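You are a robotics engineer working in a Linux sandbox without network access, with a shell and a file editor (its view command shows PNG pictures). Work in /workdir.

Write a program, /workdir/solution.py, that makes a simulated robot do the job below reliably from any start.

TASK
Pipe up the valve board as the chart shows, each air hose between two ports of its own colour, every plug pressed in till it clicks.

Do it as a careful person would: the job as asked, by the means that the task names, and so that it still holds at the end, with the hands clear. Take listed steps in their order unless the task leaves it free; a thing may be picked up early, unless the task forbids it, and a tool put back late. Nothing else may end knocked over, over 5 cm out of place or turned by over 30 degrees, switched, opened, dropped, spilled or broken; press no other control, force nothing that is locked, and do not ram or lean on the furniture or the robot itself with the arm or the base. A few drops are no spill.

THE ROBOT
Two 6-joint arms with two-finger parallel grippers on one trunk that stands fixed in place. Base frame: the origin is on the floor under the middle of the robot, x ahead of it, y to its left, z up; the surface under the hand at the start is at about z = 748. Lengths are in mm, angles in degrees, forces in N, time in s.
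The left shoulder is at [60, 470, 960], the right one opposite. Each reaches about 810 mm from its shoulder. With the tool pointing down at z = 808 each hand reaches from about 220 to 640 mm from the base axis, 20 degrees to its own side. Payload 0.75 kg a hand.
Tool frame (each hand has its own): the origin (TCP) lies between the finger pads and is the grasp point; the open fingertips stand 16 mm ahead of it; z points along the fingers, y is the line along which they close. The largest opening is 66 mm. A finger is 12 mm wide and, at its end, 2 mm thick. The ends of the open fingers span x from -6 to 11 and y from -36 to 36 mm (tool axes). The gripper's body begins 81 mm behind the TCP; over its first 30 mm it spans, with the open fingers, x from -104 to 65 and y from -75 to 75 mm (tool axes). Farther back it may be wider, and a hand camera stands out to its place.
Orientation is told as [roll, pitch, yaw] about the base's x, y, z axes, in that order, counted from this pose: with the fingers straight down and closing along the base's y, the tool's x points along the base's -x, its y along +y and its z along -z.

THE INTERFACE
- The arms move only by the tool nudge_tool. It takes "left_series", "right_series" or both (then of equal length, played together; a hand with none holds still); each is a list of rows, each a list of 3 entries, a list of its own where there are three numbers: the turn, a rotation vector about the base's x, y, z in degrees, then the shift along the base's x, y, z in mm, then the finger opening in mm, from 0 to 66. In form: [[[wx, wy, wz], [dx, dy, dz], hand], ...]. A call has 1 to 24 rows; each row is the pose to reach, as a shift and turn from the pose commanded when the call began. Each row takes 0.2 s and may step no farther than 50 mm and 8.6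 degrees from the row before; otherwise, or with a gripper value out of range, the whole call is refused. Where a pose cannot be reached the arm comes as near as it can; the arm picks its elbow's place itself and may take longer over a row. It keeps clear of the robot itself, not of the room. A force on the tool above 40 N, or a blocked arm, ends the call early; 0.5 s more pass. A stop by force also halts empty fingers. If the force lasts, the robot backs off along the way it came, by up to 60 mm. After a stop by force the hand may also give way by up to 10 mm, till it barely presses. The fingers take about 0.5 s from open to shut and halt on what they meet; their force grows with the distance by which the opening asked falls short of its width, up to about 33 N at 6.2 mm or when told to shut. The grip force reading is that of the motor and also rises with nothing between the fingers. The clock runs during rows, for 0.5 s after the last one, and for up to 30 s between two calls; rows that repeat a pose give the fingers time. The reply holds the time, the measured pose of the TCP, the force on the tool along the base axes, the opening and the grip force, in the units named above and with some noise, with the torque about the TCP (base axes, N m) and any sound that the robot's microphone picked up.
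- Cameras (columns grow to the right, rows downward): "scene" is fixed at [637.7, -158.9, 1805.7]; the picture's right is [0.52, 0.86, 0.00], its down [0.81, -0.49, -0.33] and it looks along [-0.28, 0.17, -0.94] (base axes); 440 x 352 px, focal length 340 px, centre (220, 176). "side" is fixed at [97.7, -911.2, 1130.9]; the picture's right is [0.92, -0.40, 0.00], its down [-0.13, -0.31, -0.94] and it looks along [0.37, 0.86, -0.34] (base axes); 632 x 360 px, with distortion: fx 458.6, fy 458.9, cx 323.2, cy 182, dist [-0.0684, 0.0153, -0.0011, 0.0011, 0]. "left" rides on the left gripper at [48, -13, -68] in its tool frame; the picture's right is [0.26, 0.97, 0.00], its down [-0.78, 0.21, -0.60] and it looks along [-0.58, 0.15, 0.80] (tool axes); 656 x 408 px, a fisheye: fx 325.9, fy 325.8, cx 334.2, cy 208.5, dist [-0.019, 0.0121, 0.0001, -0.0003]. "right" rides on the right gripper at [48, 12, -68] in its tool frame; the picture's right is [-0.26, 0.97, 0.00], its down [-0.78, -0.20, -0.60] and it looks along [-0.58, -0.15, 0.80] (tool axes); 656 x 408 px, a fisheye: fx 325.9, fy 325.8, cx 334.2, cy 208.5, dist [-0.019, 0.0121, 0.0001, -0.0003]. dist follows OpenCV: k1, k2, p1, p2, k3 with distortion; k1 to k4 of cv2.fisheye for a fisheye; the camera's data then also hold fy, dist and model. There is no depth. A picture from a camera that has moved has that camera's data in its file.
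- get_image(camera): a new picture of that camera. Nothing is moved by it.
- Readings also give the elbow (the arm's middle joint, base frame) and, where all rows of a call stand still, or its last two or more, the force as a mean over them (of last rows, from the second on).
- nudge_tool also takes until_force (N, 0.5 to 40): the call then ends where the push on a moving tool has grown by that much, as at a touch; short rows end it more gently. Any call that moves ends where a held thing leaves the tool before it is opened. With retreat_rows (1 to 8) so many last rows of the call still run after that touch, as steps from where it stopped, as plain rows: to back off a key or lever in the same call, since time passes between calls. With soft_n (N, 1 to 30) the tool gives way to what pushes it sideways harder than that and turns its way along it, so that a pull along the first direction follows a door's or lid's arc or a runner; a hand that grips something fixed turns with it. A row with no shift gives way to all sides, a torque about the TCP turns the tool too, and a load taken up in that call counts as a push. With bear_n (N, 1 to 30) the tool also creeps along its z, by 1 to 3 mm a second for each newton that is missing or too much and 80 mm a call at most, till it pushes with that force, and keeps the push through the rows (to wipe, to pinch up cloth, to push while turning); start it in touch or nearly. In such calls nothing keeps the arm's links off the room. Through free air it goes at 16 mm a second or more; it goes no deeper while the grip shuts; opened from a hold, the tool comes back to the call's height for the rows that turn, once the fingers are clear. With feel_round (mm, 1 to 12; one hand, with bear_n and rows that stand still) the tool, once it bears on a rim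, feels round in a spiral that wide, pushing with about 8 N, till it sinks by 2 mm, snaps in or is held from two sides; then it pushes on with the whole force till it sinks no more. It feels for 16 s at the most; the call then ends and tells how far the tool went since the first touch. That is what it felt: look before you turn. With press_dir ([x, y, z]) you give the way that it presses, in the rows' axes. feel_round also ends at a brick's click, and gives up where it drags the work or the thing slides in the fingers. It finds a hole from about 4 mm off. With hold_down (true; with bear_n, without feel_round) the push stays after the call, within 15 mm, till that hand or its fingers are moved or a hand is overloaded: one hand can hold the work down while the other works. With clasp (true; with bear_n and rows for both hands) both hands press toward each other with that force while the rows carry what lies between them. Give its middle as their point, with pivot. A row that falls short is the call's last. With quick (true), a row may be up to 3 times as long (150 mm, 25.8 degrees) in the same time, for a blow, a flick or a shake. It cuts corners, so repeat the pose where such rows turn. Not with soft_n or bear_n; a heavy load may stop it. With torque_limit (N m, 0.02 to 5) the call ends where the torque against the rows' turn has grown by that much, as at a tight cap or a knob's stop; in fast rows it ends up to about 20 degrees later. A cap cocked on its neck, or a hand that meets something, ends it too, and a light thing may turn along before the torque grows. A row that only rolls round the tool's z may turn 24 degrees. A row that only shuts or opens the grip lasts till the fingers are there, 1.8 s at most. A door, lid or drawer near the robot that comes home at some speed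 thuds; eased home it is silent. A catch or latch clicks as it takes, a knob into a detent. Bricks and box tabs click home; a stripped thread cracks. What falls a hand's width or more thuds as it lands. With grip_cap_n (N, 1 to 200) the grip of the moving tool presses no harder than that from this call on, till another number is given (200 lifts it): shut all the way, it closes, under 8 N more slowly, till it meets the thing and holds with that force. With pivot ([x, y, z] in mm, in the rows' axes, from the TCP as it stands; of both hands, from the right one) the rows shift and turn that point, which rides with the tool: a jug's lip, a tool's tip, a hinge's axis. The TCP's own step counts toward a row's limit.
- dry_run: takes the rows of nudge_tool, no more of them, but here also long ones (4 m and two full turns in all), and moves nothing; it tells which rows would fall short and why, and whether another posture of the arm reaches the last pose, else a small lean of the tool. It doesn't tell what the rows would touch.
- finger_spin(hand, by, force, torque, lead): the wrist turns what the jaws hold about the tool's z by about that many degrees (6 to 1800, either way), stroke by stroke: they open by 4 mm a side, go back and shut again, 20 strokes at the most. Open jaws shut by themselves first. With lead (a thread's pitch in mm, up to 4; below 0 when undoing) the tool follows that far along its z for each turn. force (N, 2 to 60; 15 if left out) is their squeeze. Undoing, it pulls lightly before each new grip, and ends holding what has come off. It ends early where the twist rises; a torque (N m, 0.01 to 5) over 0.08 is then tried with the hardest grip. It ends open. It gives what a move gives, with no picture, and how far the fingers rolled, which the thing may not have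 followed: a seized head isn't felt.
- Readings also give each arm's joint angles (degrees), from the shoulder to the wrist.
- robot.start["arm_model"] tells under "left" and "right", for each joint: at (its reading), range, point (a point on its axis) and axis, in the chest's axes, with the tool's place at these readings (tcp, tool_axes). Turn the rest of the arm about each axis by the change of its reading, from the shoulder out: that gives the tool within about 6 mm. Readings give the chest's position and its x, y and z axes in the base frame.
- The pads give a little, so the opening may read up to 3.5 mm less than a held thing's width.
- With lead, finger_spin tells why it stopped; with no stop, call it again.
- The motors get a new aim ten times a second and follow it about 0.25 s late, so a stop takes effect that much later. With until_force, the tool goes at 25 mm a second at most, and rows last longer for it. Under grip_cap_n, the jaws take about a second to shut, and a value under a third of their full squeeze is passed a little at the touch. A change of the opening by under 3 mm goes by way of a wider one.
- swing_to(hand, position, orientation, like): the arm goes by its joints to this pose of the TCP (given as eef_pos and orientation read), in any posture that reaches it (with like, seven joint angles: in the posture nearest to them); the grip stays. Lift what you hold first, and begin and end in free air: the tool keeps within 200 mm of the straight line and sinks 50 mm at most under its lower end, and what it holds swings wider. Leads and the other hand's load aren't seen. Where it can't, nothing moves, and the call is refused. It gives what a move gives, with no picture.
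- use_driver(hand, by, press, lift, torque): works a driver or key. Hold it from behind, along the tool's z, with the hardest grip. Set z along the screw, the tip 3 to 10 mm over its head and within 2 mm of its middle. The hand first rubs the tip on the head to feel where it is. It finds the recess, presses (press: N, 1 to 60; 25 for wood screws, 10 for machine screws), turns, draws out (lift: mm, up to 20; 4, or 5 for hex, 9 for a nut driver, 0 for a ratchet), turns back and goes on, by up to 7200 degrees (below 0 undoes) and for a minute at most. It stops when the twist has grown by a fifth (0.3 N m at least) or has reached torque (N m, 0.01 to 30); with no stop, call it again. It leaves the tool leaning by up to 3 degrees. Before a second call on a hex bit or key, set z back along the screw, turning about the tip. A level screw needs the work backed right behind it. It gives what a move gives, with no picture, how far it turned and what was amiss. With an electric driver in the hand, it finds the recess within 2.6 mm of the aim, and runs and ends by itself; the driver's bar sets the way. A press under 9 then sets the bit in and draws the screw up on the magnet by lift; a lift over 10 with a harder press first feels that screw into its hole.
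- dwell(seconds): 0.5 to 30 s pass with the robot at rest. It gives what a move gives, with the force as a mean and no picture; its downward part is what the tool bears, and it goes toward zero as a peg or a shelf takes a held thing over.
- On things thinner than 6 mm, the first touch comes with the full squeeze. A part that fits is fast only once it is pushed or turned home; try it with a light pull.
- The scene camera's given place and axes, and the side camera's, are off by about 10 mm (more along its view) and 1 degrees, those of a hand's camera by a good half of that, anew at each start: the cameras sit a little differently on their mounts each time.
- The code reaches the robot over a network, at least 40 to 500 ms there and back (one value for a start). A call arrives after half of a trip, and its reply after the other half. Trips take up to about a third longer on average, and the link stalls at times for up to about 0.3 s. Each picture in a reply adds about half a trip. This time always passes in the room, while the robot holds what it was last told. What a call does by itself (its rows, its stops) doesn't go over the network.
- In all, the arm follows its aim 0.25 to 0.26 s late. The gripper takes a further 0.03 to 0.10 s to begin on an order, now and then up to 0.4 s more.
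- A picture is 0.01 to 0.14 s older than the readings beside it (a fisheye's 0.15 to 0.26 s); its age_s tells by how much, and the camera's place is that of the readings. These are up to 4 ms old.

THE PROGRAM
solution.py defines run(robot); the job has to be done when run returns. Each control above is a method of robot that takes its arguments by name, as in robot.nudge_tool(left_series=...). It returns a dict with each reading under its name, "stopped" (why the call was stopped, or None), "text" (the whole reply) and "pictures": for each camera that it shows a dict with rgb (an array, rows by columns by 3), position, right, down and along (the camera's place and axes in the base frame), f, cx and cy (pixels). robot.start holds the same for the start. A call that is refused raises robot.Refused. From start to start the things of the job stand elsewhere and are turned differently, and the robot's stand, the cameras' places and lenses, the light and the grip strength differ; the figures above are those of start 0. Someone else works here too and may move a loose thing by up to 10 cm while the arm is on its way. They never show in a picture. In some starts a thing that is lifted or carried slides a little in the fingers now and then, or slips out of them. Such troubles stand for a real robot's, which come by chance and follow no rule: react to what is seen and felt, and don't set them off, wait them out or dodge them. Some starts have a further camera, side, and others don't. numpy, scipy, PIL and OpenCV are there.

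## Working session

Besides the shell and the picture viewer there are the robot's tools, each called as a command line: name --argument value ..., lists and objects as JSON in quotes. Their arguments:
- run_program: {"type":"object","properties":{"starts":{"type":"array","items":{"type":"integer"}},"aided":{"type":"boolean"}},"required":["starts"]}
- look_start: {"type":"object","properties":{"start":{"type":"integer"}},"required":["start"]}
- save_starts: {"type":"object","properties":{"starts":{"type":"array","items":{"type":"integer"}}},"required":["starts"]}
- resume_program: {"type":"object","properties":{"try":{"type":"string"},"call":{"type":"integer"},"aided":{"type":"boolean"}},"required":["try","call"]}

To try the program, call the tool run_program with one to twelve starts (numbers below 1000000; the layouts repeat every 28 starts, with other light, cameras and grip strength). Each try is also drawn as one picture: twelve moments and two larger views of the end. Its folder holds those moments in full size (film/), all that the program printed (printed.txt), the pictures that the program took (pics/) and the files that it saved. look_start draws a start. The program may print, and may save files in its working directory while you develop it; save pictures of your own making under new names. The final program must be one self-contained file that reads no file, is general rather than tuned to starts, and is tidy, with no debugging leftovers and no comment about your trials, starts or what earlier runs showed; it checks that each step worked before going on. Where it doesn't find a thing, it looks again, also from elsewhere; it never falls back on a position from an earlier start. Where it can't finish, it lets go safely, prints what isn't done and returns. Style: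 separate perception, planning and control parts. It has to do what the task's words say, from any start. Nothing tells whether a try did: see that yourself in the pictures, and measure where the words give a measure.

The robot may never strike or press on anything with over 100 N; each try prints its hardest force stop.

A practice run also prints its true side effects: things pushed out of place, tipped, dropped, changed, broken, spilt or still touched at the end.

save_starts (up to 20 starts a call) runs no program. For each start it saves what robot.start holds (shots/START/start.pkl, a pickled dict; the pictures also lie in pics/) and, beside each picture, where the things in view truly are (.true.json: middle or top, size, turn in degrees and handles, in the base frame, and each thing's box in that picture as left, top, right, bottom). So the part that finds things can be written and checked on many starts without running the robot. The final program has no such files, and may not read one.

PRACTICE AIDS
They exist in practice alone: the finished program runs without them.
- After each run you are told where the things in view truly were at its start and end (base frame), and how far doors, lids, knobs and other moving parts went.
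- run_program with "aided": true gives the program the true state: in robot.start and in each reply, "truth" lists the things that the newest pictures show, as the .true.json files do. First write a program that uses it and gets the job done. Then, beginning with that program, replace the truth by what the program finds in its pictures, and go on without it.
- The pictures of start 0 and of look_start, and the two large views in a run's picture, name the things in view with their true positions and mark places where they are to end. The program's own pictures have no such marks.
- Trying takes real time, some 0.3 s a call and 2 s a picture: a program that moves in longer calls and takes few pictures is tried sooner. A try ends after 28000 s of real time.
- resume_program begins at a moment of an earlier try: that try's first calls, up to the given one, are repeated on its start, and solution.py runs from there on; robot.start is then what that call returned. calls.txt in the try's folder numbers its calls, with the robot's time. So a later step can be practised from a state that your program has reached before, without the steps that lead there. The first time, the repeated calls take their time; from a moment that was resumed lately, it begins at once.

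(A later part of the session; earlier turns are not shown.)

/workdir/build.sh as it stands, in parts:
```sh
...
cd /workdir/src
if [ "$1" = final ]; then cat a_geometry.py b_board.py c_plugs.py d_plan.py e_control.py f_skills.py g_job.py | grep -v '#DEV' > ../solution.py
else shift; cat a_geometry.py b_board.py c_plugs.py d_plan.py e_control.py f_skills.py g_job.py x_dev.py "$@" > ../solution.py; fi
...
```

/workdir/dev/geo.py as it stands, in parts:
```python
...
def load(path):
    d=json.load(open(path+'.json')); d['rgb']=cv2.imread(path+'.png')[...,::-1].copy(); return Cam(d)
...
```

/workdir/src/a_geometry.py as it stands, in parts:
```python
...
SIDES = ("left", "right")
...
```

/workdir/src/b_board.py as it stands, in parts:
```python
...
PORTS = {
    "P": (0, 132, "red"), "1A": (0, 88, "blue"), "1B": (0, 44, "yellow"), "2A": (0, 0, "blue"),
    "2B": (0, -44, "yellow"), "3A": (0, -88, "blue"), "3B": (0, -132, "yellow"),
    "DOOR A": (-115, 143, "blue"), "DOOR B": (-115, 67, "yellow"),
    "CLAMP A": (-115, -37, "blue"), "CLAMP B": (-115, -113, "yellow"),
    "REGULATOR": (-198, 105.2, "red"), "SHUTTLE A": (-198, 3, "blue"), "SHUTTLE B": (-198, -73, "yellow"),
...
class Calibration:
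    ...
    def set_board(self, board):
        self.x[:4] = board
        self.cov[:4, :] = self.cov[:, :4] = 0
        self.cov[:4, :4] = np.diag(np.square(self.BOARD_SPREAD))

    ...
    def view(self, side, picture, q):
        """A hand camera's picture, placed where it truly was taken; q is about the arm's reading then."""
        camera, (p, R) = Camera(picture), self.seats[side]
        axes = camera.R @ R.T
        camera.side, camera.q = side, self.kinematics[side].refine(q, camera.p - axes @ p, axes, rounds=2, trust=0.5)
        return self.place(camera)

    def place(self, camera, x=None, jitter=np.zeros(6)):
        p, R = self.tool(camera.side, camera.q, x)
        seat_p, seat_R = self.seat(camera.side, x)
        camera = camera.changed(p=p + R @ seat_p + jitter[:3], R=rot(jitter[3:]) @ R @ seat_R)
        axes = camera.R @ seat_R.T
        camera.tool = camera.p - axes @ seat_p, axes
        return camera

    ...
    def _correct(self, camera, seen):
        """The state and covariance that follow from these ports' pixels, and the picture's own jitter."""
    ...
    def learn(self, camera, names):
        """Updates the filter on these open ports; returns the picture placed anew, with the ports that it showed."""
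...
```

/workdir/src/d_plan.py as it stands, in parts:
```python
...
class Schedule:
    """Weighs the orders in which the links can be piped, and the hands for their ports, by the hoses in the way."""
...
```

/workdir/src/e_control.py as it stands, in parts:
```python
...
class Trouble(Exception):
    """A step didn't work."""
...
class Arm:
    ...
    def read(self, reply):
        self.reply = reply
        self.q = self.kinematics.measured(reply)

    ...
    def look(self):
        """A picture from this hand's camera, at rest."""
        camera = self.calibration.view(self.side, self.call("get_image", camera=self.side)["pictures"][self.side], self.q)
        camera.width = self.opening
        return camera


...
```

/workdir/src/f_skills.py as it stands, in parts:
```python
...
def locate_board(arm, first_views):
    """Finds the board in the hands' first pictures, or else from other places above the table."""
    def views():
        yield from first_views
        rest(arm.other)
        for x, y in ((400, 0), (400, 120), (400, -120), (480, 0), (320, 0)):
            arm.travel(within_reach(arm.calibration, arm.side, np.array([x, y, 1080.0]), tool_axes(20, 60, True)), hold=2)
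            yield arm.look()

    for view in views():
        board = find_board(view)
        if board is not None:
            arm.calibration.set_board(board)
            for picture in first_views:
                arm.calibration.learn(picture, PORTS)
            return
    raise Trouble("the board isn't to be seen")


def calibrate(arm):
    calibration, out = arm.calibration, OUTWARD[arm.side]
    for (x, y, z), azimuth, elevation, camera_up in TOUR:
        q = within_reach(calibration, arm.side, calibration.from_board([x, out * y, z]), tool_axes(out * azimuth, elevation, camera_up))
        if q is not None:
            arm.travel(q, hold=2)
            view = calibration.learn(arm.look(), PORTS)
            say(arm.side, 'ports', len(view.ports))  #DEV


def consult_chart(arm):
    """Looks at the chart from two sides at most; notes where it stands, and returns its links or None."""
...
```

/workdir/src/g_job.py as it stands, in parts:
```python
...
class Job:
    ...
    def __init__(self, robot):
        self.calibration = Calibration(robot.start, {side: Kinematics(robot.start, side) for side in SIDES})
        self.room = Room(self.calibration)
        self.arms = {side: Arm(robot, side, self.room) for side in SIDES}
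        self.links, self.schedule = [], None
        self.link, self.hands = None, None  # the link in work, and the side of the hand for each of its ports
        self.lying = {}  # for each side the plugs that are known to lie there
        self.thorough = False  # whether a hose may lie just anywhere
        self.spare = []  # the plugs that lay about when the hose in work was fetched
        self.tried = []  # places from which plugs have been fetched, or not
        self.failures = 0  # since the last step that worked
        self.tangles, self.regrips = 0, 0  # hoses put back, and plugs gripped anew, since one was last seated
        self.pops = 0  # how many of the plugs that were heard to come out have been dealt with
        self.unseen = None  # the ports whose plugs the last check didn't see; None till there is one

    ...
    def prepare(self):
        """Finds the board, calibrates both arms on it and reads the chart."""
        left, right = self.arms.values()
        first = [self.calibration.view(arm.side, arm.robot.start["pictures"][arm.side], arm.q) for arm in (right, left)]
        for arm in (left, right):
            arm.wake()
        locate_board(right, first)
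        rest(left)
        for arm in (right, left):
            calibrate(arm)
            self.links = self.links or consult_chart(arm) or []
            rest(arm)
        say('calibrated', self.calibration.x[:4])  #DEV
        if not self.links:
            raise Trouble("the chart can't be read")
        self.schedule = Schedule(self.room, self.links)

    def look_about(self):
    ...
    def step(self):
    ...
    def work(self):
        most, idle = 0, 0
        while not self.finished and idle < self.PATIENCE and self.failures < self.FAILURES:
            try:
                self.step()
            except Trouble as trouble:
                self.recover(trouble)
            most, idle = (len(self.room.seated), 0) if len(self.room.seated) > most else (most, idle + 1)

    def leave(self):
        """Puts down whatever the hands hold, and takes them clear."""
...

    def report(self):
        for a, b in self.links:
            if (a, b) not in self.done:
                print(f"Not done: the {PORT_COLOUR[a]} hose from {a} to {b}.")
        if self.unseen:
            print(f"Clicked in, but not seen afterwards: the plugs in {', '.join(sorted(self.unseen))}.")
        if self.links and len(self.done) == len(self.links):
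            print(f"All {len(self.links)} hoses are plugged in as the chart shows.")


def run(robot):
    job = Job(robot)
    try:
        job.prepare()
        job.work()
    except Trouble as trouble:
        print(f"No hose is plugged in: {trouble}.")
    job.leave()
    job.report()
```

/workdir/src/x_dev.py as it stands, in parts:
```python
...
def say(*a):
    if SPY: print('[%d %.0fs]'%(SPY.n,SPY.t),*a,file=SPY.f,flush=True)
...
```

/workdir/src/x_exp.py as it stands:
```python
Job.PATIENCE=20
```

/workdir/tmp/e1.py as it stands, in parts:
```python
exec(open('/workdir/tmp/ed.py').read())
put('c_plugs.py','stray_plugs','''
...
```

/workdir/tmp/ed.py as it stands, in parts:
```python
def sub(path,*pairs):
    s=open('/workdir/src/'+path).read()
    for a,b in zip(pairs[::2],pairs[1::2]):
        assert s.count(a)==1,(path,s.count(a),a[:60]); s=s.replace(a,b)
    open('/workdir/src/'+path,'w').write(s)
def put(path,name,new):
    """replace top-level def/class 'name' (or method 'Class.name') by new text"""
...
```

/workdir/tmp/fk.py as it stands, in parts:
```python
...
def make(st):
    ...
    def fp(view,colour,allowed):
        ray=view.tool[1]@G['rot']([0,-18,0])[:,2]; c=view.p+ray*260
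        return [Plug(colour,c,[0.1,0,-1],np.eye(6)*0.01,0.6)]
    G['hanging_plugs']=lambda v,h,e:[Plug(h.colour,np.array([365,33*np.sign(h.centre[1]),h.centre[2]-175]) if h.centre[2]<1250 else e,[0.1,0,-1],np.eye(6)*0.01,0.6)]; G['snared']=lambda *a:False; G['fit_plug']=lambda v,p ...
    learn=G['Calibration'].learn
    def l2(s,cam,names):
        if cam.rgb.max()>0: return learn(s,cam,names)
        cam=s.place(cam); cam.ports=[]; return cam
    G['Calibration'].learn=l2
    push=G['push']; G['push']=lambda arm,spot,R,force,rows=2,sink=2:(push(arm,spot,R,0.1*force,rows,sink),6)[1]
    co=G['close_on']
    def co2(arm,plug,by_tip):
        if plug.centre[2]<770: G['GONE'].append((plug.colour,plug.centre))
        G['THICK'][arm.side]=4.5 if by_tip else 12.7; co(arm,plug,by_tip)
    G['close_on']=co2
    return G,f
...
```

```bash
cd /workdir && sed -n 38,217p src/a_geometry.py
```

```text
def rotvec(matrix):
    return Rotation.from_matrix(matrix).as_rotvec(degrees=True)


def rot_between(a, b):
    """The smallest rotation that takes direction a to direction b."""
    axis = np.cross(a, b)
    return rot(unit(axis) * np.degrees(np.arctan2(np.linalg.norm(axis), np.dot(a, b))))


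def angle_between(a, b):
    return np.degrees(np.arccos(np.clip(np.sum(unit(a) * unit(b), axis=-1), -1, 1)))


def wrap(angle):
    return (angle + 180.0) % 360.0 - 180.0


def heading(azimuth):
    return np.array([np.cos(np.radians(azimuth)), np.sin(np.radians(azimuth)), 0.0])


def azimuth_of(v):
    return np.degrees(np.arctan2(v[1], v[0]))


def tool_axes(azimuth, elevation, camera_up):
    """Axes of a tool that points toward the azimuth, so many degrees below the horizontal."""
    s, c = np.sin(np.radians(elevation)), np.cos(np.radians(elevation))
    z = heading(azimuth) * c - UP * s
    x = (heading(azimuth) * s + UP * c) * (1 if camera_up else -1)
    return np.column_stack([x, np.cross(z, x), z])


def read_pose(reply, side):
    turn = Rotation.from_euler("xyz", reply[side + "_orientation"], degrees=True).as_matrix()
    return np.array(reply[side + "_eef_pos"], float), turn @ np.diag([-1.0, 1.0, -1.0])


def least_squares(residuals, x, priors, rounds=3, scale=1.0):
    """Robust Gauss-Newton; the last so many residuals are priors and keep their full weight."""
    x = np.array(x, float)
    for _ in range(rounds):
        r = residuals(x)
        jacobian = np.array([(residuals(x + 1e-3 * e) - r) / 1e-3 for e in np.eye(len(x))]).T
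        weight = 1 / (1 + (r / scale) ** 2)
        weight[len(r) - priors:] = 1
        x -= np.linalg.solve(jacobian.T @ (jacobian * weight[:, None]), jacobian.T @ (weight * r))
    return x


class Camera:
    """A hand camera's fisheye picture, with the place from which it was taken."""

    def __init__(self, picture):
        self.rgb = picture["rgb"]
        self.p = np.array(picture["position"], float)
        u, _, vt = np.linalg.svd(np.array([picture["right"], picture["down"], picture["along"]], float).T)
        self.R = u @ vt
        self.f = np.array([picture["f"], picture["fy"]], float)
        self.centre = np.array([picture["cx"], picture["cy"]], float)
        self.dist = np.array(picture["dist"][:4], float)
        self.cache, self.pale = {}, 0.0  # colours that are only so strong count as none

    def changed(self, **changes):
        other = Camera.__new__(Camera)
        other.__dict__.update(self.__dict__, **changes)
        return other

    def _stretch(self, angle):
        k, a = self.dist, angle * angle
        return 1 + a * (k[0] + a * (k[1] + a * (k[2] + a * k[3])))

    def project(self, points):
        v = (np.asarray(points, float) - self.p) @ self.R
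        r = np.hypot(v[..., 0], v[..., 1]) + 1e-9
        angle = np.arctan2(r, v[..., 2])
        return v[..., :2] * (angle * self._stretch(angle) / r)[..., None] * self.f + self.centre

    def ray(self, pixels):
        m = (np.asarray(pixels, float) - self.centre) / self.f
        r = np.linalg.norm(m, axis=-1) + 1e-12
        angle = r
        for _ in range(5):
            angle = r / self._stretch(angle)
        return np.concatenate([m * (np.sin(angle) / r)[..., None], np.cos(angle)[..., None]], -1) @ self.R.T

    def at_height(self, pixels, z):
        ray = self.ray(pixels)
        return self.p + ray * ((z - self.p[2]) / ray[..., 2])[..., None]

    def shows(self, pixels, margin=4):
        rows, columns = self.rgb.shape[:2]
        u, v = pixels[..., 0], pixels[..., 1]
        in_lens = np.linalg.norm((pixels - self.centre) / self.f, axis=-1) < 1.02
        return (u > margin) & (u < columns - margin) & (v > margin) & (v < rows - margin) & in_lens

    def sample(self, image, points):
        """The image's values where the points (rows by columns by 3) appear."""
        pixels = self.project(points).astype(np.float32)
        return cv2.remap(image, pixels[..., 0], pixels[..., 1], cv2.INTER_LINEAR)


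class Kinematics:
    """A six-joint arm with a spherical wrist, from the model that the robot gives."""

    def __init__(self, start, side):
        model = start["arm_model"][side]
        self.side = side
        self.live = [i for i, (low, high) in enumerate(model["range"]) if high > low]
        self.limits = np.array(model["range"], float)[self.live]
        chest = np.array(start["chest position"], float)
        u, _, vt = np.linalg.svd(np.array(model["tool_axes"], float).T)
        self.tcp, self.axes = np.array(model["tcp"]) + chest, u @ vt
        self.pivots = np.array(model["point"], float)[self.live] + chest
        self.hinges = unit(np.array(model["axis"], float)[self.live])
        self.tcp, self.axes, self.pivots, self.hinges = self.chain(-np.array(model["at"])[self.live])

    def chain(self, q):
        """The tool's place and axes, and each joint's point and axis."""
        R, t, pivots, hinges = np.eye(3), np.zeros(3), [], []
        for pivot, hinge, angle in zip(self.pivots, self.hinges, q):
            pivots.append(R @ pivot + t)
            hinges.append(R @ hinge)
            turn = rot(hinge * angle)
            t, R = t + R @ (pivot - turn @ pivot), R @ turn
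        return R @ self.tcp + t, R @ self.axes, np.array(pivots), np.array(hinges)

    def pose(self, q):
        return self.chain(q)[:2]

    def jacobian(self, q):
        p, _, pivots, hinges = self.chain(q)
        return np.vstack([np.radians(np.cross(hinges, p - pivots)).T, hinges.T])

    def refine(self, q, p, R, rounds=3, trust=0.02):
        """The joint angles near q that give this pose; trust weighs q against the pose."""
        weight = np.array([1, 1, 1, 3, 3, 3.0])
        first = q = np.array(q, float)
        for _ in range(rounds):
            p1, R1 = self.pose(q)
            error = np.r_[p - p1, rotvec(R @ R1.T)] * weight
            J = self.jacobian(q) * weight[:, None]
            q = q + np.linalg.solve(J.T @ J + trust ** 2 * np.eye(6), J.T @ error + trust ** 2 * (first - q))
        return q

    def measured(self, reply):
        """Joint angles that agree best with both the joint and the pose readings."""
        q = np.array(reply[self.side + "_joint angles"], float)[self.live]
        return self.refine(q, *read_pose(reply, self.side), rounds=1, trust=2.0)

    def solutions(self, p, R, margin=4.0):
        """All elbow-up joint angles that give this pose and keep a margin to the joints' limits."""
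        base, shoulder, elbow, _, wrist, _ = self.pivots
        turn = R @ self.axes.T
        target = p + turn @ (wrist - self.tcp)
        ahead = np.cross(self.hinges[1], UP)
        q1 = wrap(azimuth_of(target - base) - azimuth_of(ahead)) * np.sign(self.hinges[0][2])
        upper, fore = [complex(v @ ahead, v[2]) for v in (elbow - shoulder, wrist - elbow)]
        reach = complex(np.hypot(*(target - base)[:2]), target[2] - shoulder[2])
        cosine = (abs(reach) ** 2 - abs(upper) ** 2 - abs(fore) ** 2) / (2 * abs(upper) * abs(fore))
        if abs(cosine) > 1:
            return []
        q3 = np.angle(fore / upper) + np.arccos(cosine)
        q2 = np.angle((upper + fore * np.exp(-1j * q3)) / reach)
        arm = np.r_[q1, np.degrees([q2, q3])]
        for hinge, angle in zip(self.hinges, arm):
            turn = rot(hinge * angle).T @ turn
        roll, pitch = self.hinges[3], self.hinges[4]
        frame = np.column_stack([roll, pitch, np.cross(roll, pitch)])
        m = frame.T @ turn @ frame
        a, b, c = np.degrees([np.arctan2(m[1, 0], -m[2, 0]), np.arccos(np.clip(m[0, 0], -1, 1)),
                              np.arctan2(m[0, 1], m[0, 2])])
        sense = np.sign(roll @ self.hinges[5])
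        found = [np.r_[arm, wrap(a + half), pitched, wrap(sense * (c + half))] for half, pitched in ((0, b), (180, -b))]
        return [q for q in found if self.allows(q, margin)]

    def allows(self, q, margin=0.0):
        return bool(np.all(q > self.limits[:, 0] + margin) and np.all(q < self.limits[:, 1] - margin))
```

```bash
cd /workdir && cat src/b_board.py
```

```text
# ======================================================================================
# Perception: the board, and the arms' calibration on it
# ======================================================================================

# The ports' mouths in the board's own axes, from the middle port of the valve block.
PORTS = {
    "P": (0, 132, "red"), "1A": (0, 88, "blue"), "1B": (0, 44, "yellow"), "2A": (0, 0, "blue"),
    "2B": (0, -44, "yellow"), "3A": (0, -88, "blue"), "3B": (0, -132, "yellow"),
    "DOOR A": (-115, 143, "blue"), "DOOR B": (-115, 67, "yellow"),
    "CLAMP A": (-115, -37, "blue"), "CLAMP B": (-115, -113, "yellow"),
    "REGULATOR": (-198, 105.2, "red"), "SHUTTLE A": (-198, 3, "blue"), "SHUTTLE B": (-198, -73, "yellow"),
}
PORT_PLACE = {name: np.array([x, y, 0.0]) for name, (x, y, _) in PORTS.items()}
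PORT_COLOUR = {name: colour for name, (_, _, colour) in PORTS.items()}
COLOURS = ("red", "blue", "yellow")
CAP_PROFILE = ((0, 6.6), (-1.1, 7.45), (-2.8, 7.6), (-4.4, 6.4))  # height and radius of a port's cap
BORE_RADIUS = 4.0
PORT_HEIGHT = 55.0  # over the table
ROUGH_TABLE_Z = 740.0


def tints(rgb):
    """How much of each hose colour every pixel holds."""
    r, g, b = np.moveaxis(rgb.astype(np.float32), -1, 0)
    return {"red": r - np.maximum(g, b),
            "yellow": np.minimum(r, 1.15 * g) - b - 2 * np.maximum(0, 0.75 * r - g),
            "blue": b - np.maximum(r, 0.5 * (r + g)) - 2 * np.maximum(0, g - b)}


def colour_maps(camera, colour):
    """A picture's tint in this colour: as it is, and as a share of the brightness."""
    if colour not in camera.cache:
        smooth = cv2.GaussianBlur(camera.rgb.astype(np.float32), (0, 0), 0.6)
        for name, tint in tints(smooth).items():
            camera.cache[name] = tint, np.clip(tint / (smooth.max(axis=2) + 20) - camera.pale, 0, 0.45)
    return camera.cache[colour]


def ground_grid(low, high, z, scale):
    """Points of a level plane, so many to the mm; rows run along x and columns along y."""
    x, y = np.meshgrid(np.arange(low[0], high[0], 1 / scale), np.arange(low[1], high[1], 1 / scale), indexing="ij")
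    return np.stack([x, y, np.full_like(x, z)], axis=-1)


def circle(centre, axis, radius, count=32):
    u = unit(np.cross(axis, [0.6, 0.8, 0] if abs(axis[2]) > 0.7 else UP))
    angles = np.arange(count) * 2 * np.pi / count
    return centre + radius * (np.outer(np.cos(angles), u) + np.outer(np.sin(angles), np.cross(axis, u)))


def cap_points(port):
    return np.vstack([circle(port + height * UP, UP, radius) for height, radius in CAP_PROFILE])


def outline(camera, points, count):
    """Evenly spaced points on the outline of a convex body, with their outward normals in the picture."""
    pixels = camera.project(points)
    hull = cv2.convexHull(pixels.astype(np.float32), returnPoints=False).ravel()
    hull = np.r_[hull, hull[0]]
    along = np.r_[0, np.cumsum(np.linalg.norm(np.diff(pixels[hull], axis=0), axis=1))]

    def at(s):
        return np.stack([np.interp(s % along[-1], along, points[hull, k]) for k in range(3)], axis=1)

    s = np.arange(count) * along[-1] / count
    tangent = unit(camera.project(at(s + 1)) - camera.project(at(s - 1)))
    normal = np.c_[tangent[:, 1], -tangent[:, 0]]
    pixels = camera.project(at(s))
    return at(s), normal * np.sign(np.sum((pixels - pixels.mean(axis=0)) * normal))


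def falling_edges(image, pixels, normals, reach):
    """How far along each normal the image falls most steeply, and by how much."""
    steps = np.arange(-reach - 1, reach + 1.01, 0.5)
    line = pixels[:, None] + normals[:, None] * steps[None, :, None]
    across = np.c_[-normals[:, 1], normals[:, 0]][:, None]
    values = np.mean([cv2.remap(image, (line + k * across).astype(np.float32), None, cv2.INTER_LINEAR,
                                borderMode=cv2.BORDER_REPLICATE) for k in (-0.7, 0, 0.7)], axis=0)
    fall, steps = values[:, :-2] - values[:, 2:], steps[1:-1]
    best = np.argmax((fall * np.exp(-0.5 * (steps / reach) ** 2))[:, 1:-1], axis=1) + 1
    before, peak, after = [fall[np.arange(len(fall)), best + k] for k in (-1, 0, 1)]
    return steps[best] + 0.5 * np.clip(0.5 * (before - after) / np.minimum(before - 2 * peak + after, -1e-6), -1, 1), peak


def find_board(camera):
    """The board's origin and turn, from the coloured rings in a view from above; None if it isn't seen."""
    scale, z = 1.5, ROUGH_TABLE_Z + PORT_HEIGHT
    grid = ground_grid((180, -340), (760, 340), z, scale)
    top = camera.sample(camera.rgb, grid)
    dy, dx = np.mgrid[-16:17, -16:17] / scale
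    radius, angle = np.hypot(dx, dy), np.arctan2(dy, dx)
    marks = []
    for colour, tint in tints(top).items():
        share = np.clip(tint / (top.max(axis=2) + 25.0), 0, 0.5).astype(np.float32)

        def mean_over(mask):
            return cv2.filter2D(share, -1, (mask / mask.sum()).astype(np.float32))

        ring = np.min([mean_over((radius > 4.2) & (radius < 6.3) & (np.cos(angle - a) > 0.5))
                       for a in np.arange(4) * np.pi / 2], axis=0)
        score = ring - mean_over(radius < 2.6)
        peaks = (score == cv2.dilate(score, np.ones((13, 13)))) & (score > 0.05)
        marks += [(s, colour, complex(*p[:2])) for s, p in zip(score[peaks], grid[peaks])]
    marks = sorted(marks, key=lambda mark: -mark[0])[:30]
    if len(marks) < 4:
        return None
    seen = np.array([mark[2] for mark in marks])
    model = np.array([complex(x, y) for x, y, _ in PORTS.values()])
    alike = np.array([[colour == mark[1] for mark in marks] for colour in PORT_COLOUR.values()])
    best_score, best = 3.5, None
    for (i, a), (j, b) in itertools.combinations(zip(*np.nonzero(alike)), 2):
        if abs(model[i] - model[j]) < 70:
            continue
        factor = (seen[a] - seen[b]) / (model[i] - model[j])
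        if abs(np.angle(factor)) > 0.6 or not 0.85 < abs(factor) < 1.15:
            continue
        placed = seen[a] + factor * (model - model[i])
        miss = np.where(alike, np.abs(placed[:, None] - seen), 1e3).min(axis=1)
        score = np.maximum(0, 1 - (miss / 10) ** 2).sum()
        if score > best_score:
            origin = placed.mean() - model.mean() * factor / abs(factor)
            best_score, best = score, np.array([origin.real, origin.imag, z, np.degrees(np.angle(factor))])
    return best


def cap_candidates(camera, port, colour, reach):
    """The pixels near a port's expected place where a cap of its colour may be, with their scores."""
    pixels = camera.project(cap_points(port))
    centre = pixels.mean(axis=0)
    half, reach = int(np.abs(pixels - centre).max() * 1.5) + 3, int(reach)
    if half > 80 or not camera.shows(centre, -reach / 2):
        return []

    def fill(outline_pixels, value):
        cv2.fillConvexPoly(mask, cv2.convexHull(((outline_pixels - centre + half) * 16).astype(np.int32)), value, shift=4)

    mask = np.zeros((2 * half + 1, 2 * half + 1), np.uint8)
    fill(pixels, 1)
    band = cv2.dilate(mask, cv2.getStructuringElement(cv2.MORPH_ELLIPSE, (2 * max(2, half // 4) + 1,) * 2)) - mask
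    fill(camera.project(circle(port, UP, BORE_RADIUS)), 0)
    template = (mask / max(1, mask.sum()) - band / band.sum()).astype(np.float32)
    shift = np.float32([[1, 0, half + reach - centre[0]], [0, 1, half + reach - centre[1]]])
    patch = cv2.warpAffine(colour_maps(camera, colour)[1], shift, (2 * (half + reach) + 1,) * 2)
    score = cv2.matchTemplate(patch, template, cv2.TM_CCORR)
    peaks = (score == cv2.dilate(score, np.ones((9, 9)))) & (score > 0.12)
    found = [(score[i, j], camera.project(port) + [j - reach, i - reach]) for i, j in zip(*np.nonzero(peaks))]
    return sorted(found, key=lambda item: -item[0])[:3]


def measure_cap(camera, port, colour, pixel):
    """The pixel of a port's mouth, from its cap's edges near the given pixel; None if they are poor."""
    rim, rim_normals = outline(camera, cap_points(port), 24)
    bore, bore_normals = outline(camera, circle(port, UP, BORE_RADIUS), 12)
    offsets = camera.project(np.vstack([rim, bore])) - camera.project(port)
    normals = np.vstack([rim_normals, -bore_normals])
    for reach in (3, 2):
        off, fall = falling_edges(colour_maps(camera, colour)[0], pixel + offsets, normals, reach)
        strength = np.clip(fall / max(np.percentile(fall, 75), 5), 0, 1) ** 1.5 * camera.shows(pixel + offsets)
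        weight = strength
        for _ in range(3):
            rows = normals * weight[:, None]
            shift = np.linalg.solve(rows.T @ rows + 0.05 * np.eye(2), rows.T @ (off * weight))
            weight = strength / np.sqrt(1 + ((off - normals @ shift) / 0.8) ** 2)
        pixel = pixel + shift
    return pixel if np.linalg.eigvalsh(rows.T @ rows)[0] > 2.5 else None


class Calibration:
    """A Kalman filter for the board's place, each arm's joint offsets and each hand camera's seat."""

    BOARD_SPREAD = (25, 25, 8, 4)
    # Six joint offsets, the camera's shift and turn, the arm's foot's shift and lean.
    ARM_SPREAD = (0.8, 0.5, 0.6, 2.0, 1.8, 1.8, 4, 4, 9, 0.5, 0.5, 0.5, 1.5, 1.5, 1.0, 0.3, 0.3)
    JITTER = (0.3, 0.3, 0.3, 0.08, 0.08, 0.08)  # of a camera's pose, from one picture to the next

    def __init__(self, start, kinematics):
        self.kinematics = kinematics
        self.x = np.zeros(38)
        self.cov = np.diag(np.r_[self.BOARD_SPREAD, self.ARM_SPREAD, self.ARM_SPREAD] ** 2)
        self.slots = {"left": np.arange(4, 21), "right": np.arange(21, 38)}
        self.seats = {}
        for side in SIDES:
            camera, (p, R) = Camera(start["pictures"][side]), read_pose(start, side)
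            self.seats[side] = R.T @ (camera.p - p), R.T @ camera.R

    def set_board(self, board):
        self.x[:4] = board
        self.cov[:4, :] = self.cov[:, :4] = 0
        self.cov[:4, :4] = np.diag(np.square(self.BOARD_SPREAD))

    @property
    def table_z(self):
        return self.x[2] - PORT_HEIGHT

    def from_board(self, points, x=None):
        x = self.x if x is None else x
        return x[:3] + np.asarray(points, float) @ rot(UP * x[3]).T

    def to_board(self, points):
        return (np.asarray(points, float) - self.x[:3]) @ rot(UP * self.x[3])

    def port(self, name):
        return self.from_board(PORT_PLACE[name])

    def _foot(self, side, x):
        error, shoulder = x[self.slots[side][12:]], self.kinematics[side].pivots[1]
        lean = rot([error[3], error[4], 0])
        return shoulder + error[:3] - lean @ shoulder, lean

    def tool(self, side, q, x=None):
        """The tool's true place and axes at these joint readings."""
        x = self.x if x is None else x
        p, R = self.kinematics[side].pose(q + x[self.slots[side][:6]])
        shift, lean = self._foot(side, x)
        return shift + lean @ p, lean @ R

    def readings_for(self, side, p, R, near=None):
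        """The joint readings at which the tool truly has this pose: all there are, or the one near some."""
        shift, lean = self._foot(side, self.x)
        kinematics, offsets = self.kinematics[side], self.x[self.slots[side][:6]]
        p, R = lean.T @ (p - shift), lean.T @ R
        if near is not None:
            return kinematics.refine(near + offsets, p, R) - offsets
        return [q - offsets for q in kinematics.solutions(p, R, margin=0) if kinematics.allows(q - offsets, 4)]

    def seat(self, side, x=None):
        """A hand camera's true place and axes in its tool's frame."""
        error = (self.x if x is None else x)[self.slots[side][6:12]]
        p, R = self.seats[side]
        return p + R @ error[:3], R @ rot(error[3:])

    def view(self, side, picture, q):
        """A hand camera's picture, placed where it truly was taken; q is about the arm's reading then."""
        camera, (p, R) = Camera(picture), self.seats[side]
        axes = camera.R @ R.T
        camera.side, camera.q = side, self.kinematics[side].refine(q, camera.p - axes @ p, axes, rounds=2, trust=0.5)
        return self.place(camera)

    def place(self, camera, x=None, jitter=np.zeros(6)):
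        p, R = self.tool(camera.side, camera.q, x)
        seat_p, seat_R = self.seat(camera.side, x)
        camera = camera.changed(p=p + R @ seat_p + jitter[:3], R=rot(jitter[3:]) @ R @ seat_R)
        axes = camera.R @ seat_R.T
        camera.tool = camera.p - axes @ seat_p, axes
        return camera

    def _predict(self, camera, names, x):
        """The ports' pixels, and how they vary with the filter's state and with the picture's jitter."""
        places = np.array([PORT_PLACE[name] for name in names])

        def pixels(state, jitter=np.zeros(6)):
            return self.place(camera, state, jitter).project(self.from_board(places, state))

        centre, by_state = pixels(x), np.zeros((len(names), 2, len(x)))
        for i in np.r_[0:4, self.slots[camera.side]]:
            by_state[..., i] = (pixels(x + 1e-3 * np.eye(len(x))[i]) - centre) / 1e-3
        by_jitter = np.stack([(pixels(x, 1e-2 * j) - centre) / 1e-2 for j in np.diag(self.JITTER)], axis=-1)
        return centre, by_state, by_jitter

    def _match(self, camera, names):
        """The ports whose caps are seen in places that one correction explains, with their pixels."""
        camera = self.place(camera)
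        names = [n for n in names if unit(self.port(n) - camera.p) @ camera.R[:, 2] > 0.3]
        if not names:
            return {}
        centre, by_state, by_jitter = self._predict(camera, names, self.x)
        spread = np.concatenate([by_state @ np.linalg.cholesky(self.cov), 2 * by_jitter], axis=-1)
        found = [(k, score, pixel) for k, name in enumerate(names) for score, pixel in cap_candidates(
            camera, self.port(name), PORT_COLOUR[name], min(70, 4 + 2.5 * np.linalg.norm(spread[k], 2)))]
        if not found:
            return {}
        index, score, pixel = map(np.array, zip(*found))
        tolerance = np.array([1.5 + 400 / np.linalg.norm(self.port(names[k]) - camera.p) for k in index])
        spread, miss = spread[index] / tolerance[:, None, None], (pixel - centre[index]) / tolerance[:, None]
        best_support, best = 0.0, []
        seeds = [[i] for i in range(len(index))]
        seeds += [[i, j] for i, j in itertools.combinations(range(len(index)), 2) if index[i] != index[j]]
        for members in seeds:
            for gate in (3, 1.5, 1):
                rows = 2 * spread[members].reshape(-1, spread.shape[-1])
                change = rows.T @ np.linalg.solve(rows @ rows.T + np.eye(len(rows)), 2 * miss[members].ravel())
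                error = np.linalg.norm(spread @ change - miss, axis=1)
                members = [i for i in np.nonzero(error < gate)[0] if error[i] == error[index == index[i]].min()]
                if not members:
                    break
            support = np.sum(np.minimum(score[members] / 0.3, 1) * (1 - 0.5 * error[members] ** 2)) - 0.05 * change @ change
            if support > best_support:
                best_support, best = support, members
        return {names[index[i]]: pixel[i] for i in best}

    def _correct(self, camera, seen):
        """The state and covariance that follow from these ports' pixels, and the picture's own jitter."""
        names, pixels = list(seen), np.array(list(seen.values()))
        distance = np.linalg.norm(np.array([self.port(name) for name in names]) - camera.p, axis=1)
        variance = np.repeat(0.3 ** 2 + (45 / distance) ** 2, 2)
        x, doubt = self.x, np.ones(len(variance))
        for _ in range(3):
            centre, by_state, by_jitter = self._predict(camera, names, x)
            H, G = by_state.reshape(-1, len(x)), by_jitter.reshape(-1, 6)
            innovation = (pixels - centre).ravel() + H @ (x - self.x)
            inverse = np.linalg.inv(H @ self.cov @ H.T + G @ G.T + np.diag(variance * doubt))
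            x = self.x + self.cov @ H.T @ inverse @ innovation
            doubt = 1 + (variance * doubt * (inverse @ innovation)) ** 2 / variance / 2
        cov = self.cov - self.cov @ H.T @ inverse @ H @ self.cov
        return x, (cov + cov.T) / 2, G.T @ inverse @ innovation * self.JITTER

    def learn(self, camera, names):
        """Updates the filter on these open ports; returns the picture placed anew, with the ports that it showed."""
        seen = self._match(camera, names)
        if seen:
            x, _, jitter = self._correct(camera, seen)
            seen = {name: measure_cap(self.place(camera, x, jitter), self.from_board(PORT_PLACE[name], x),
                                      PORT_COLOUR[name], pixel) for name, pixel in seen.items()}
            seen = {name: pixel for name, pixel in seen.items() if pixel is not None}
        unsure = np.sqrt(np.diag(self.cov)[self.slots[camera.side][:6]]).max() > 1.2
        jitter = np.zeros(6)
        if len(seen) >= (4 if unsure else 1):
            self.x, self.cov, jitter = self._correct(camera, seen)
        else:
            seen = {}
        camera = self.place(camera, self.x, jitter)
        camera.ports = list(seen)
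        return camera
```

```bash
cd /workdir && python3 - <<'E'
import glob,pickle,re,os,numpy as np
S=[];N=[]
for d in sorted(glob.glob('/workdir/runs/01[5-8]*')+glob.glob('/workdir/runs/02*')):
    fs=sorted(glob.glob(d+'/state/*.pkl'),key=lambda f:int(os.path.basename(f)[:-4]))
    if not fs: continue
    c=np.sqrt(np.diag(pickle.load(open(fs[0],'rb'))['cov'])); S+=[c[4:10].max(),c[21:27].max()]
    L=open(d+'/log.txt').read()
    N+=[[int(x) for x in re.findall(s+r' ports (\d+)',L)] for s in('left','right')]
print(np.sort(S)[[0,len(S)//2,-3,-2,-1]]); print(sorted(N,key=sum)[:4],sorted(N,key=sum)[len(N)//2])
E
sed -n 1,215p src/c_plugs.py
```

```text
[0.47914995 0.48871072 0.49187038 0.49213437 0.49543521]
[[5, 9, 8, 5, 11, 7], [9, 8, 5, 8, 10, 7], [8, 8, 7, 9, 10, 5], [8, 8, 5, 10, 9, 7]] [8, 8, 8, 9, 11, 7]


# ======================================================================================
# Perception: plugs and hoses
# ======================================================================================

# Places along a plug's axis, from the middle of its coloured barrel toward its tip.
TIP_END, COLLAR_END, BARREL_END, FERRULE_END = 28.0, 16.0, 10.0, -15.5
BARREL_RADIUS, TIP_RADIUS, HOSE_RADIUS = 7.0, 3.0, 3.0
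HOSE_LENGTH = 390.0
SEATED_DEPTH = TIP_END - COLLAR_END
PLUG_STAND = COLLAR_END - FERRULE_END  # how far a seated plug stands over its port
BLENDS = {"red": (1, -0.5, -0.5), "yellow": (0.5, 0.5, -1), "blue": (-0.5, -0.5, 1), "grey": (0.5, 0.1, 0.4)}

# Spots on and beside a plug: group, place along the axis, place across it, the plug's radius there.
PLUG_SPOTS = np.array(
    [(0, s, t, 7) for s in (-7, -2.5, 2.5, 7) for t in (-5, -2, 2, 5)]
    + [(1, s, t, 0) for s in (-7, 0, 7) for t in (-9.5, 9.5)]
    + [(2, 13, t, 7) for t in (-4, 0, 4)] + [(2, s, 0, 3) for s in (20, 25)]
    + [(3, -13, t, 4) for t in (-1.5, 1.5)]
    + [(4, s, 0, 3) for s in (-19, -23, -27)]
    + [(5, s, t, 0) for s in (-19, -25) for t in (-6, 6)], float)


class Plug:
    """A plug's estimated pose: its barrel's middle, the direction of its tip, and their covariance."""

    def __init__(self, colour, centre, axis, cov=None, score=0.0):
        self.colour, self.centre, self.axis, self.score = colour, np.array(centre, float), unit(axis), score
        self.cov = np.zeros((6, 6)) if cov is None else cov
        self.room, self.covered = 7.0, 0.0  # the free width beside a lying plug; how much of its hose is under others

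    @property
    def tip(self):
        return self.centre + TIP_END * self.axis

    def blurred(self, mm, degrees):
        spread = np.r_[np.broadcast_to(mm, 3), np.radians(np.broadcast_to(degrees, 3))]
        return Plug(self.colour, self.centre, self.axis, self.cov + np.diag(spread ** 2), self.score)

    def moved(self, p, R):
        """This plug, given in a frame that has this place and these axes, in the outer frame."""
        both = np.kron(np.eye(2), R)
        return Plug(self.colour, p + R @ self.centre, R @ self.axis, both @ self.cov @ both.T, self.score)

    def within(self, p, R):
        return self.moved(-R.T @ p, R.T)


def unhidden(camera, points):
    """Which points the picture shows, past the hand's own wedge-shaped fingers."""
    p, R = camera.tool
    eye, rays = (camera.p - p) @ R, (points - camera.p) @ R
    shown = camera.shows(camera.project(points), 2)
    for sign in (1, -1):
        faces = np.array([(0, 0, 1), (0, 0, -1), (-1, 0, 0.1), (1, 0, 0.235), (0, -sign, 0), (0, sign, 0.33)])
        limits = np.array([16, 60, 3.6, 11.8, -camera.width / 2 - 1, camera.width / 2 + 8.3])
        slopes = rays @ faces.T + 1e-9
        crossings = (limits - faces @ eye) / slopes
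        shown &= np.where(slopes < 0, crossings, 0).max(axis=-1) > np.where(slopes > 0, crossings, 1).min(axis=-1)
    return shown


def colourness(camera, colour):
    """1 where a pixel clearly has the hose's colour, 0 where it clearly hasn't."""
    if (colour, "sure") not in camera.cache:
        camera.cache[colour, "sure"] = np.clip((colour_maps(camera, colour)[1] - 0.13) / 0.22, 0, 1)
    return camera.cache[colour, "sure"]


def gradings(camera):
    """A picture, and the same with only its stronger colours: a plug in the air may be seen against furniture of its hue."""
    return [camera] + [camera.changed(pale=pale, cache={}) for pale in (0.12, 0.24)]


def view_frame(camera, centre, axis):
    """The directions square to a plug's axis that lie across the view, and toward the camera."""
    across = unit(np.cross(axis, centre - camera.p))
    return across, np.cross(axis, across)


def plug_scores(camera, colour, centres, axes, shaded=False):
    """How well the picture's colours agree with plugs in these poses, at most 1; a shaded barrel may look black."""
    group, s, t, radius = PLUG_SPOTS.T
    across, toward = view_frame(camera, centres, axes)
    local = np.array([s, t, np.sqrt(np.maximum(radius ** 2 - t ** 2, 0))]).T
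    points = centres[:, None] + local @ np.stack([axes, across, toward], axis=1)
    values, seen = camera.sample(colourness(camera, colour), points), unhidden(camera, points)
    if shaded:
        black = np.clip((45.0 - camera.sample(camera.rgb, points).max(axis=-1)) / 15, 0, 1)
        values = np.maximum(values, black * (group == 0) * (np.abs(t) < 3))
    members = (group[:, None] == np.arange(6)) / np.bincount(group.astype(int))
    weight, unseen = seen @ members, np.array([0, 0.15, 0.15, 0.15, 0.6, 0.15])
    barrel, beside, steel, ferrule, hose, by_tip = (((values * seen) @ members + 0.05 * unseen) / (weight + 0.05)).T
    shape = (1 - beside) * (1 - steel) * (1 - 0.4 * ferrule) * (0.5 + 0.5 * hose * (1 - by_tip))
    return barrel ** 2 * shape * np.minimum(weight[:, 0] / 0.6, 1)


def plug_edges(camera, centre, axis):
    """Points on a plug's visible edges, the directions out across them, and which are edges of its colour."""
    across, toward = view_frame(camera, centre, axis)
    height, ahead = (camera.p - centre) @ toward, (camera.p - centre) @ axis
    rows = []

    def sides(radius, places, coloured):
        lean = radius / max(height, 2 * radius)
        rows.extend((s, k * radius * np.sqrt(1 - lean ** 2), radius * lean, 0, k, coloured) for s in places for k in (-1, 1))

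    def ring(s, radius, near, out, places, coloured):
        rows.extend((s, t, (1 if near else -1) * np.sqrt(radius ** 2 - t ** 2), out, 0, coloured) for t in places)

    sides(BARREL_RADIUS - 0.18, np.linspace(-8, 8.5, 10), 1)
    ring(BARREL_END, BARREL_RADIUS, True, 1, np.linspace(-5.5, 5.5, 9), 1)
    ring(0.3 - BARREL_END, BARREL_RADIUS - 0.4, ahead > -BARREL_END, -1, (-5.4, -4.6, 4.6, 5.4), 1)
    if ahead < 0.5 * height:
        ring(FERRULE_END, HOSE_RADIUS + 0.3, True, 1, (-1.5, 0, 1.5), 1)
    sides(BARREL_RADIUS - 0.2, (12, 14), 0)
    ring(COLLAR_END - 0.3, BARREL_RADIUS - 0.2, ahead < COLLAR_END, 1, (-5.4, -4.4, 4.4, 5.4), 0)
    if ahead > -0.8 * height:
        sides(TIP_RADIUS - 0.1, (20, 22.5, 25), 0)
        ring(TIP_END - 0.9, TIP_RADIUS - 0.8, ahead < TIP_END, 1, (-1.2, 0, 1.2), 0)
    rows, frame = np.array(rows, float), np.array([axis, across, toward])
    return centre + rows[:, :3] @ frame, rows[:, 3:5] @ frame[:2], rows[:, 5] > 0


def contrast_edges(rgb, pixels, normals, reach):
    """How far along each normal the picture changes most steeply, and by how much."""
    found = [falling_edges(image, pixels, normals, reach) for image in (rgb, -rgb)]
    first = found[0][1] * np.exp(-0.5 * (found[0][0] / reach) ** 2) > found[1][1] * np.exp(-0.5 * (found[1][0] / reach) ** 2)
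    return np.where(first, found[0], found[1])


def fit_plug(camera, prior, first=None, reaches=(3.0, 2.0, 1.2, 0.8, 0.7), shaded=False):
    """Updates a plug's pose on its edges in a picture; first is where to begin, if not at the prior."""
    first = first or prior
    x0, x = np.r_[prior.centre, prior.axis], np.r_[first.centre, first.axis]
    knowledge = np.linalg.inv(prior.cov)
    share, tint, grey = colour_maps(camera, prior.colour)[1], blend(camera, prior.colour), blend(camera, "grey")
    for reach in reaches:
        points, out, coloured = plug_edges(camera, x[:3], x[3:])
        pixels = camera.project(points)
        scale = camera.f[0] / np.linalg.norm(x[:3] - camera.p)
        normals = unit(camera.project(points + out) - pixels)
        span = float(np.clip(np.round(reach * scale), 2, 12))
        off, fall = np.where(coloured, falling_edges(tint if reach < 1 else 200 * share, pixels, normals, span),
                             contrast_edges(grey, pixels, normals, span))
        seen = unhidden(camera, points)
        usual = np.where(coloured, max(np.percentile(fall[coloured], 50), 4), 16)
        strength = np.clip(fall / usual, 0, 1) ** 2 * seen * np.where(coloured, 1, 0.5 * (reach < 1.5))
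        arms, normals3 = points - x[:3], np.stack([np.sum((camera.project(points + 0.1 * e) - pixels) * normals, axis=1) * 10
                                                   for e in np.eye(3)], axis=1)
        # A change of the axis turns the plug about its barrel's middle.
        jacobian = np.c_[normals3, np.cross(np.cross(arms, normals3), x[3:])]
        step, sigma = np.zeros(6), 0.45 + 0.05 * scale
        for gate in (span, 2 * sigma, 1.5 * sigma):
            weight = strength / sigma ** 2 / (1 + ((off - jacobian @ step) / gate) ** 2) ** 2
            information = knowledge + jacobian.T @ (jacobian * weight[:, None])
            step = np.linalg.solve(information, jacobian.T @ (weight * off) + knowledge @ (x0 - x))
        x = np.r_[x[:3] + step[:3], unit(x[3:] + step[3:])]
    agrees = np.minimum(strength * 4, 1) * (np.abs(off - jacobian @ step) < 2 * sigma)
    rim = agrees[coloured].sum() / max(seen[coloured].sum(), 16)
    steel = (agrees[~coloured].sum() + 1) / (seen[~coloured].sum() + 2)
    score = plug_scores(camera, prior.colour, x[None, :3], x[None, 3:], shaded)[0] * rim * (0.6 + 0.4 * steel)
    return Plug(prior.colour, x[:3], x[3:], np.linalg.inv(information), score)


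def track_plug(camera, prior):
    """Updates a plug's pose on a picture in which it may lie some millimetres from where it is expected."""
    across, _ = view_frame(camera, prior.centre, prior.axis)
    ray = unit(prior.centre - camera.p)
    steps = np.array(list(itertools.product(np.arange(-8, 8.1, 2), np.arange(-8, 8.1, 2), (-10, 0, 10))))
    centres = prior.centre + steps[:, :2] @ [across, np.cross(ray, across)]
    axes = unit(prior.axis + np.outer(np.radians(steps[:, 2]), across))
    best = np.argmax(plug_scores(camera, prior.colour, centres, axes) - 0.003 * np.abs(steps).sum(axis=1))
    return fit_plug(camera, prior, Plug(prior.colour, centres[best], axes[best]))


def held_plug(camera, held):
    """Where a plug lies between the fingers, in the tool's frame; it may have slid or turned since it was last seen."""
    closing = np.array([0.0, 1.0, 0.0])
    centre, axis = held.centre * [1, 0, 1], unit(held.axis * [1, 0, 1])
    square = np.cross(closing, axis)
    steps = np.array(list(itertools.product(np.arange(-9, 9.1, 1.5), (-6, -3, 0, 3, 6), (-1, 0, 1))))
    centres = centre + steps @ [axis, square, closing]
    p, R = camera.tool

    def fitted(turn, doubt):
        prior = Plug(held.colour, centre, axis).blurred((4, 0.7, 4), (0.1, 1.5, 0.1))
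        prior.cov[3:, 3:] += np.radians(doubt) ** 2 * np.outer(square, square)
        turned = R @ rot(turn * closing) @ axis
        scores = plug_scores(camera, held.colour, p + centres @ R.T, np.tile(turned, (len(steps), 1)), shaded=True)
        first = Plug(held.colour, p + R @ centres[np.argmax(scores - 0.004 * np.abs(steps) @ [1, 2, 3])], turned)
        return fit_plug(camera, prior.moved(p, R), first, (2.0, 1.2, 0.8, 0.7, 0.7), shaded=True).within(p, R)

    steady, turned = fitted(0, 2), max((fitted(turn, 12) for turn in range(-36, 37, 12)), key=lambda plug: plug.score)
    return turned if turned.score > max(steady.score + 0.08, 0.3) and angle_between(turned.axis, axis) > 8 else steady


def blend(camera, name):
    """A linear blend of a picture's channels, in which blur doesn't shift an edge."""
    if (name, "blend") not in camera.cache:
        camera.cache[name, "blend"] = cv2.GaussianBlur(camera.rgb.astype(np.float32) @ np.float32(BLENDS[name]), (0, 0), 0.6)
    return camera.cache[name, "blend"]


def find_plugs(camera, colour, allowed, least=0.3):
    """The plugs of this colour in a picture, the clearest first; allowed tells which places are of interest."""
    mask = cv2.morphologyEx((colourness(camera, colour) > 0.5).astype(np.uint8), cv2.MORPH_CLOSE, np.ones((3, 3)))
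    thickness = cv2.GaussianBlur(cv2.distanceTransform(mask, cv2.DIST_L2, 5), (0, 0), 1.0)
    rows, columns = np.nonzero((thickness == cv2.dilate(thickness, np.ones((7, 7)))) & (thickness > 2.8))
    turn, tilt, shift, size = np.array(list(itertools.product(
        np.radians(np.arange(0, 360, 15)), np.radians([-40, 0, 40]), (-3, 0, 3), (0.72, 0.86, 1)))).T
    guesses = []
    for row, column in zip(rows, columns):
        ray, distance = camera.ray([column, row]), BARREL_RADIUS * camera.f[0] / (thickness[row, column] + 0.3)
```

```bash
cd /workdir && cp -r src old/src_021 && python3 - <<'E'
exec(open('/workdir/tmp/ed.py').read())
put('a_geometry.py','least_squares','')
sub('b_board.py','''        self.x = np.zeros(38)
        self.cov = np.diag(np.r_[self.BOARD_SPREAD, self.ARM_SPREAD, self.ARM_SPREAD] ** 2)
''','''        self.begin(np.zeros(4))
''','''    def set_board(self, board):
        self.x[:4] = board
        self.cov[:4, :] = self.cov[:, :4] = 0
        self.cov[:4, :4] = np.diag(np.square(self.BOARD_SPREAD))
''','''    def begin(self, board):
        """Starts afresh from a rough place and turn of the board."""
        self.x = np.r_[board, np.zeros(2 * len(self.ARM_SPREAD))]
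        self.cov = np.diag(np.r_[self.BOARD_SPREAD, self.ARM_SPREAD, self.ARM_SPREAD] ** 2)

    def doubt(self, side):
        """The spread of an arm's least known joint offset."""
        return np.sqrt(np.diag(self.cov)[self.slots[side][:6]]).max()
''','''        unsure = np.sqrt(np.diag(self.cov)[self.slots[camera.side][:6]]).max() > 1.2
        jitter = np.zeros(6)
        if len(seen) >= (4 if unsure else 1):
            self.x, self.cov, jitter = self._correct(camera, seen)
        else:
            seen = {}
        camera = self.place(camera, self.x, jitter)
        camera.ports = list(seen)
        return camera''','''        jitter = np.zeros(6)
        if len(seen) >= (4 if self.doubt(camera.side) > 1.2 else 1):
            self.x, self.cov, jitter = self._correct(camera, seen)
        camera.ports = list(seen)  #DEV
        return self.place(camera, self.x, jitter)''','returns the picture placed anew, with the ports that it showed."""','returns the picture placed anew."""')
sub('f_skills.py','arm.calibration.set_board(board)','arm.calibration.begin(board)',
'''def calibrate(arm):
''','''def calibrate(arm):
    """Looks at the board's ports from several sides, to learn where the hand and its camera truly are."""
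''','''            view = calibration.learn(arm.look(), PORTS)
            say(arm.side, 'ports', len(view.ports))  #DEV
''','''            calibration.learn(arm.look(), PORTS)
    say(arm.side, 'doubt', calibration.doubt(arm.side))  #DEV
    if calibration.doubt(arm.side) > 0.6:
        raise Trouble(f"the {arm.side} hand doesn't see the ports")
''')
sub('g_job.py','''        self.links, self.schedule = [], None
''','''        self.first_views = [self.calibration.view(side, robot.start["pictures"][side], self.arms[side].q) for side in SIDES[::-1]]
        self.links, self.schedule = [], None
''','''        first = [self.calibration.view(arm.side, arm.robot.start["pictures"][arm.side], arm.q) for arm in (right, left)]
''','','        locate_board(right, first)\n','        locate_board(right, [] if self.failures % 2 else self.first_views)\n',
'        self.schedule = Schedule(self.room, self.links)\n','        self.schedule, self.failures = Schedule(self.room, self.links), 0\n',
'''                self.step()
''','''                self.step() if self.schedule else self.prepare()
''','''    def report(self):
''','''    def report(self):
        if not self.links:
            print("Not done: no hose is plugged in.")
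''','''    try:
        job.prepare()
        job.work()
    except Trouble as trouble:
        print(f"No hose is plugged in: {trouble}.")
    job.leave()
    job.report()''','''    try:
        job.work()
    finally:
        job.leave()
        job.report()''')
E
sed -n '/^def read_pose/,/^class Camera/p' src/a_geometry.py; echo "" > src/x_exp.py; ./build.sh dev && OMP_NUM_THREADS=1 python3 tmp/fk.py 5 2>&1 | tail -12 | cut -c1-200
```

```text
def read_pose(reply, side):
    turn = Rotation.from_euler("xyz", reply[side + "_orientation"], degrees=True).as_matrix()
    return np.array(reply[side + "_eef_pos"], float), turn @ np.diag([-1.0, 1.0, -1.0])


class Camera:
2442 ../solution.py
Trying again: the right hand doesn't see the ports.
Not done: no hose is plugged in.
5
   18s
   [57 87s] TROUBLE the right hand doesn't see the ports
   [74 108s] TROUBLE the board isn't to be seen
   [96 144s] TROUBLE the right hand doesn't see the ports
   [113 165s] TROUBLE the board isn't to be seen
   [135 201s] TROUBLE the right hand doesn't see the ports
   [152 221s] TROUBLE the board isn't to be seen
   [174 257s] TROUBLE the right hand doesn't see the ports
   [177 261s] END cpu 19
```

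```bash
cd /workdir && sed -i "s/    G\['Calibration'\].learn=l2/    G['Calibration'].learn=l2; G['Calibration'].doubt=lambda s,side:0.5/" tmp/fk.py && OMP_NUM_THREADS=1 python3 tmp/fk.py 5 2>&1 | tail -5 | cut -c1-200
```

```text
All 7 hoses are plugged in as the chart shows.
5
   37s
   [572 1002s] END cpu 37
```

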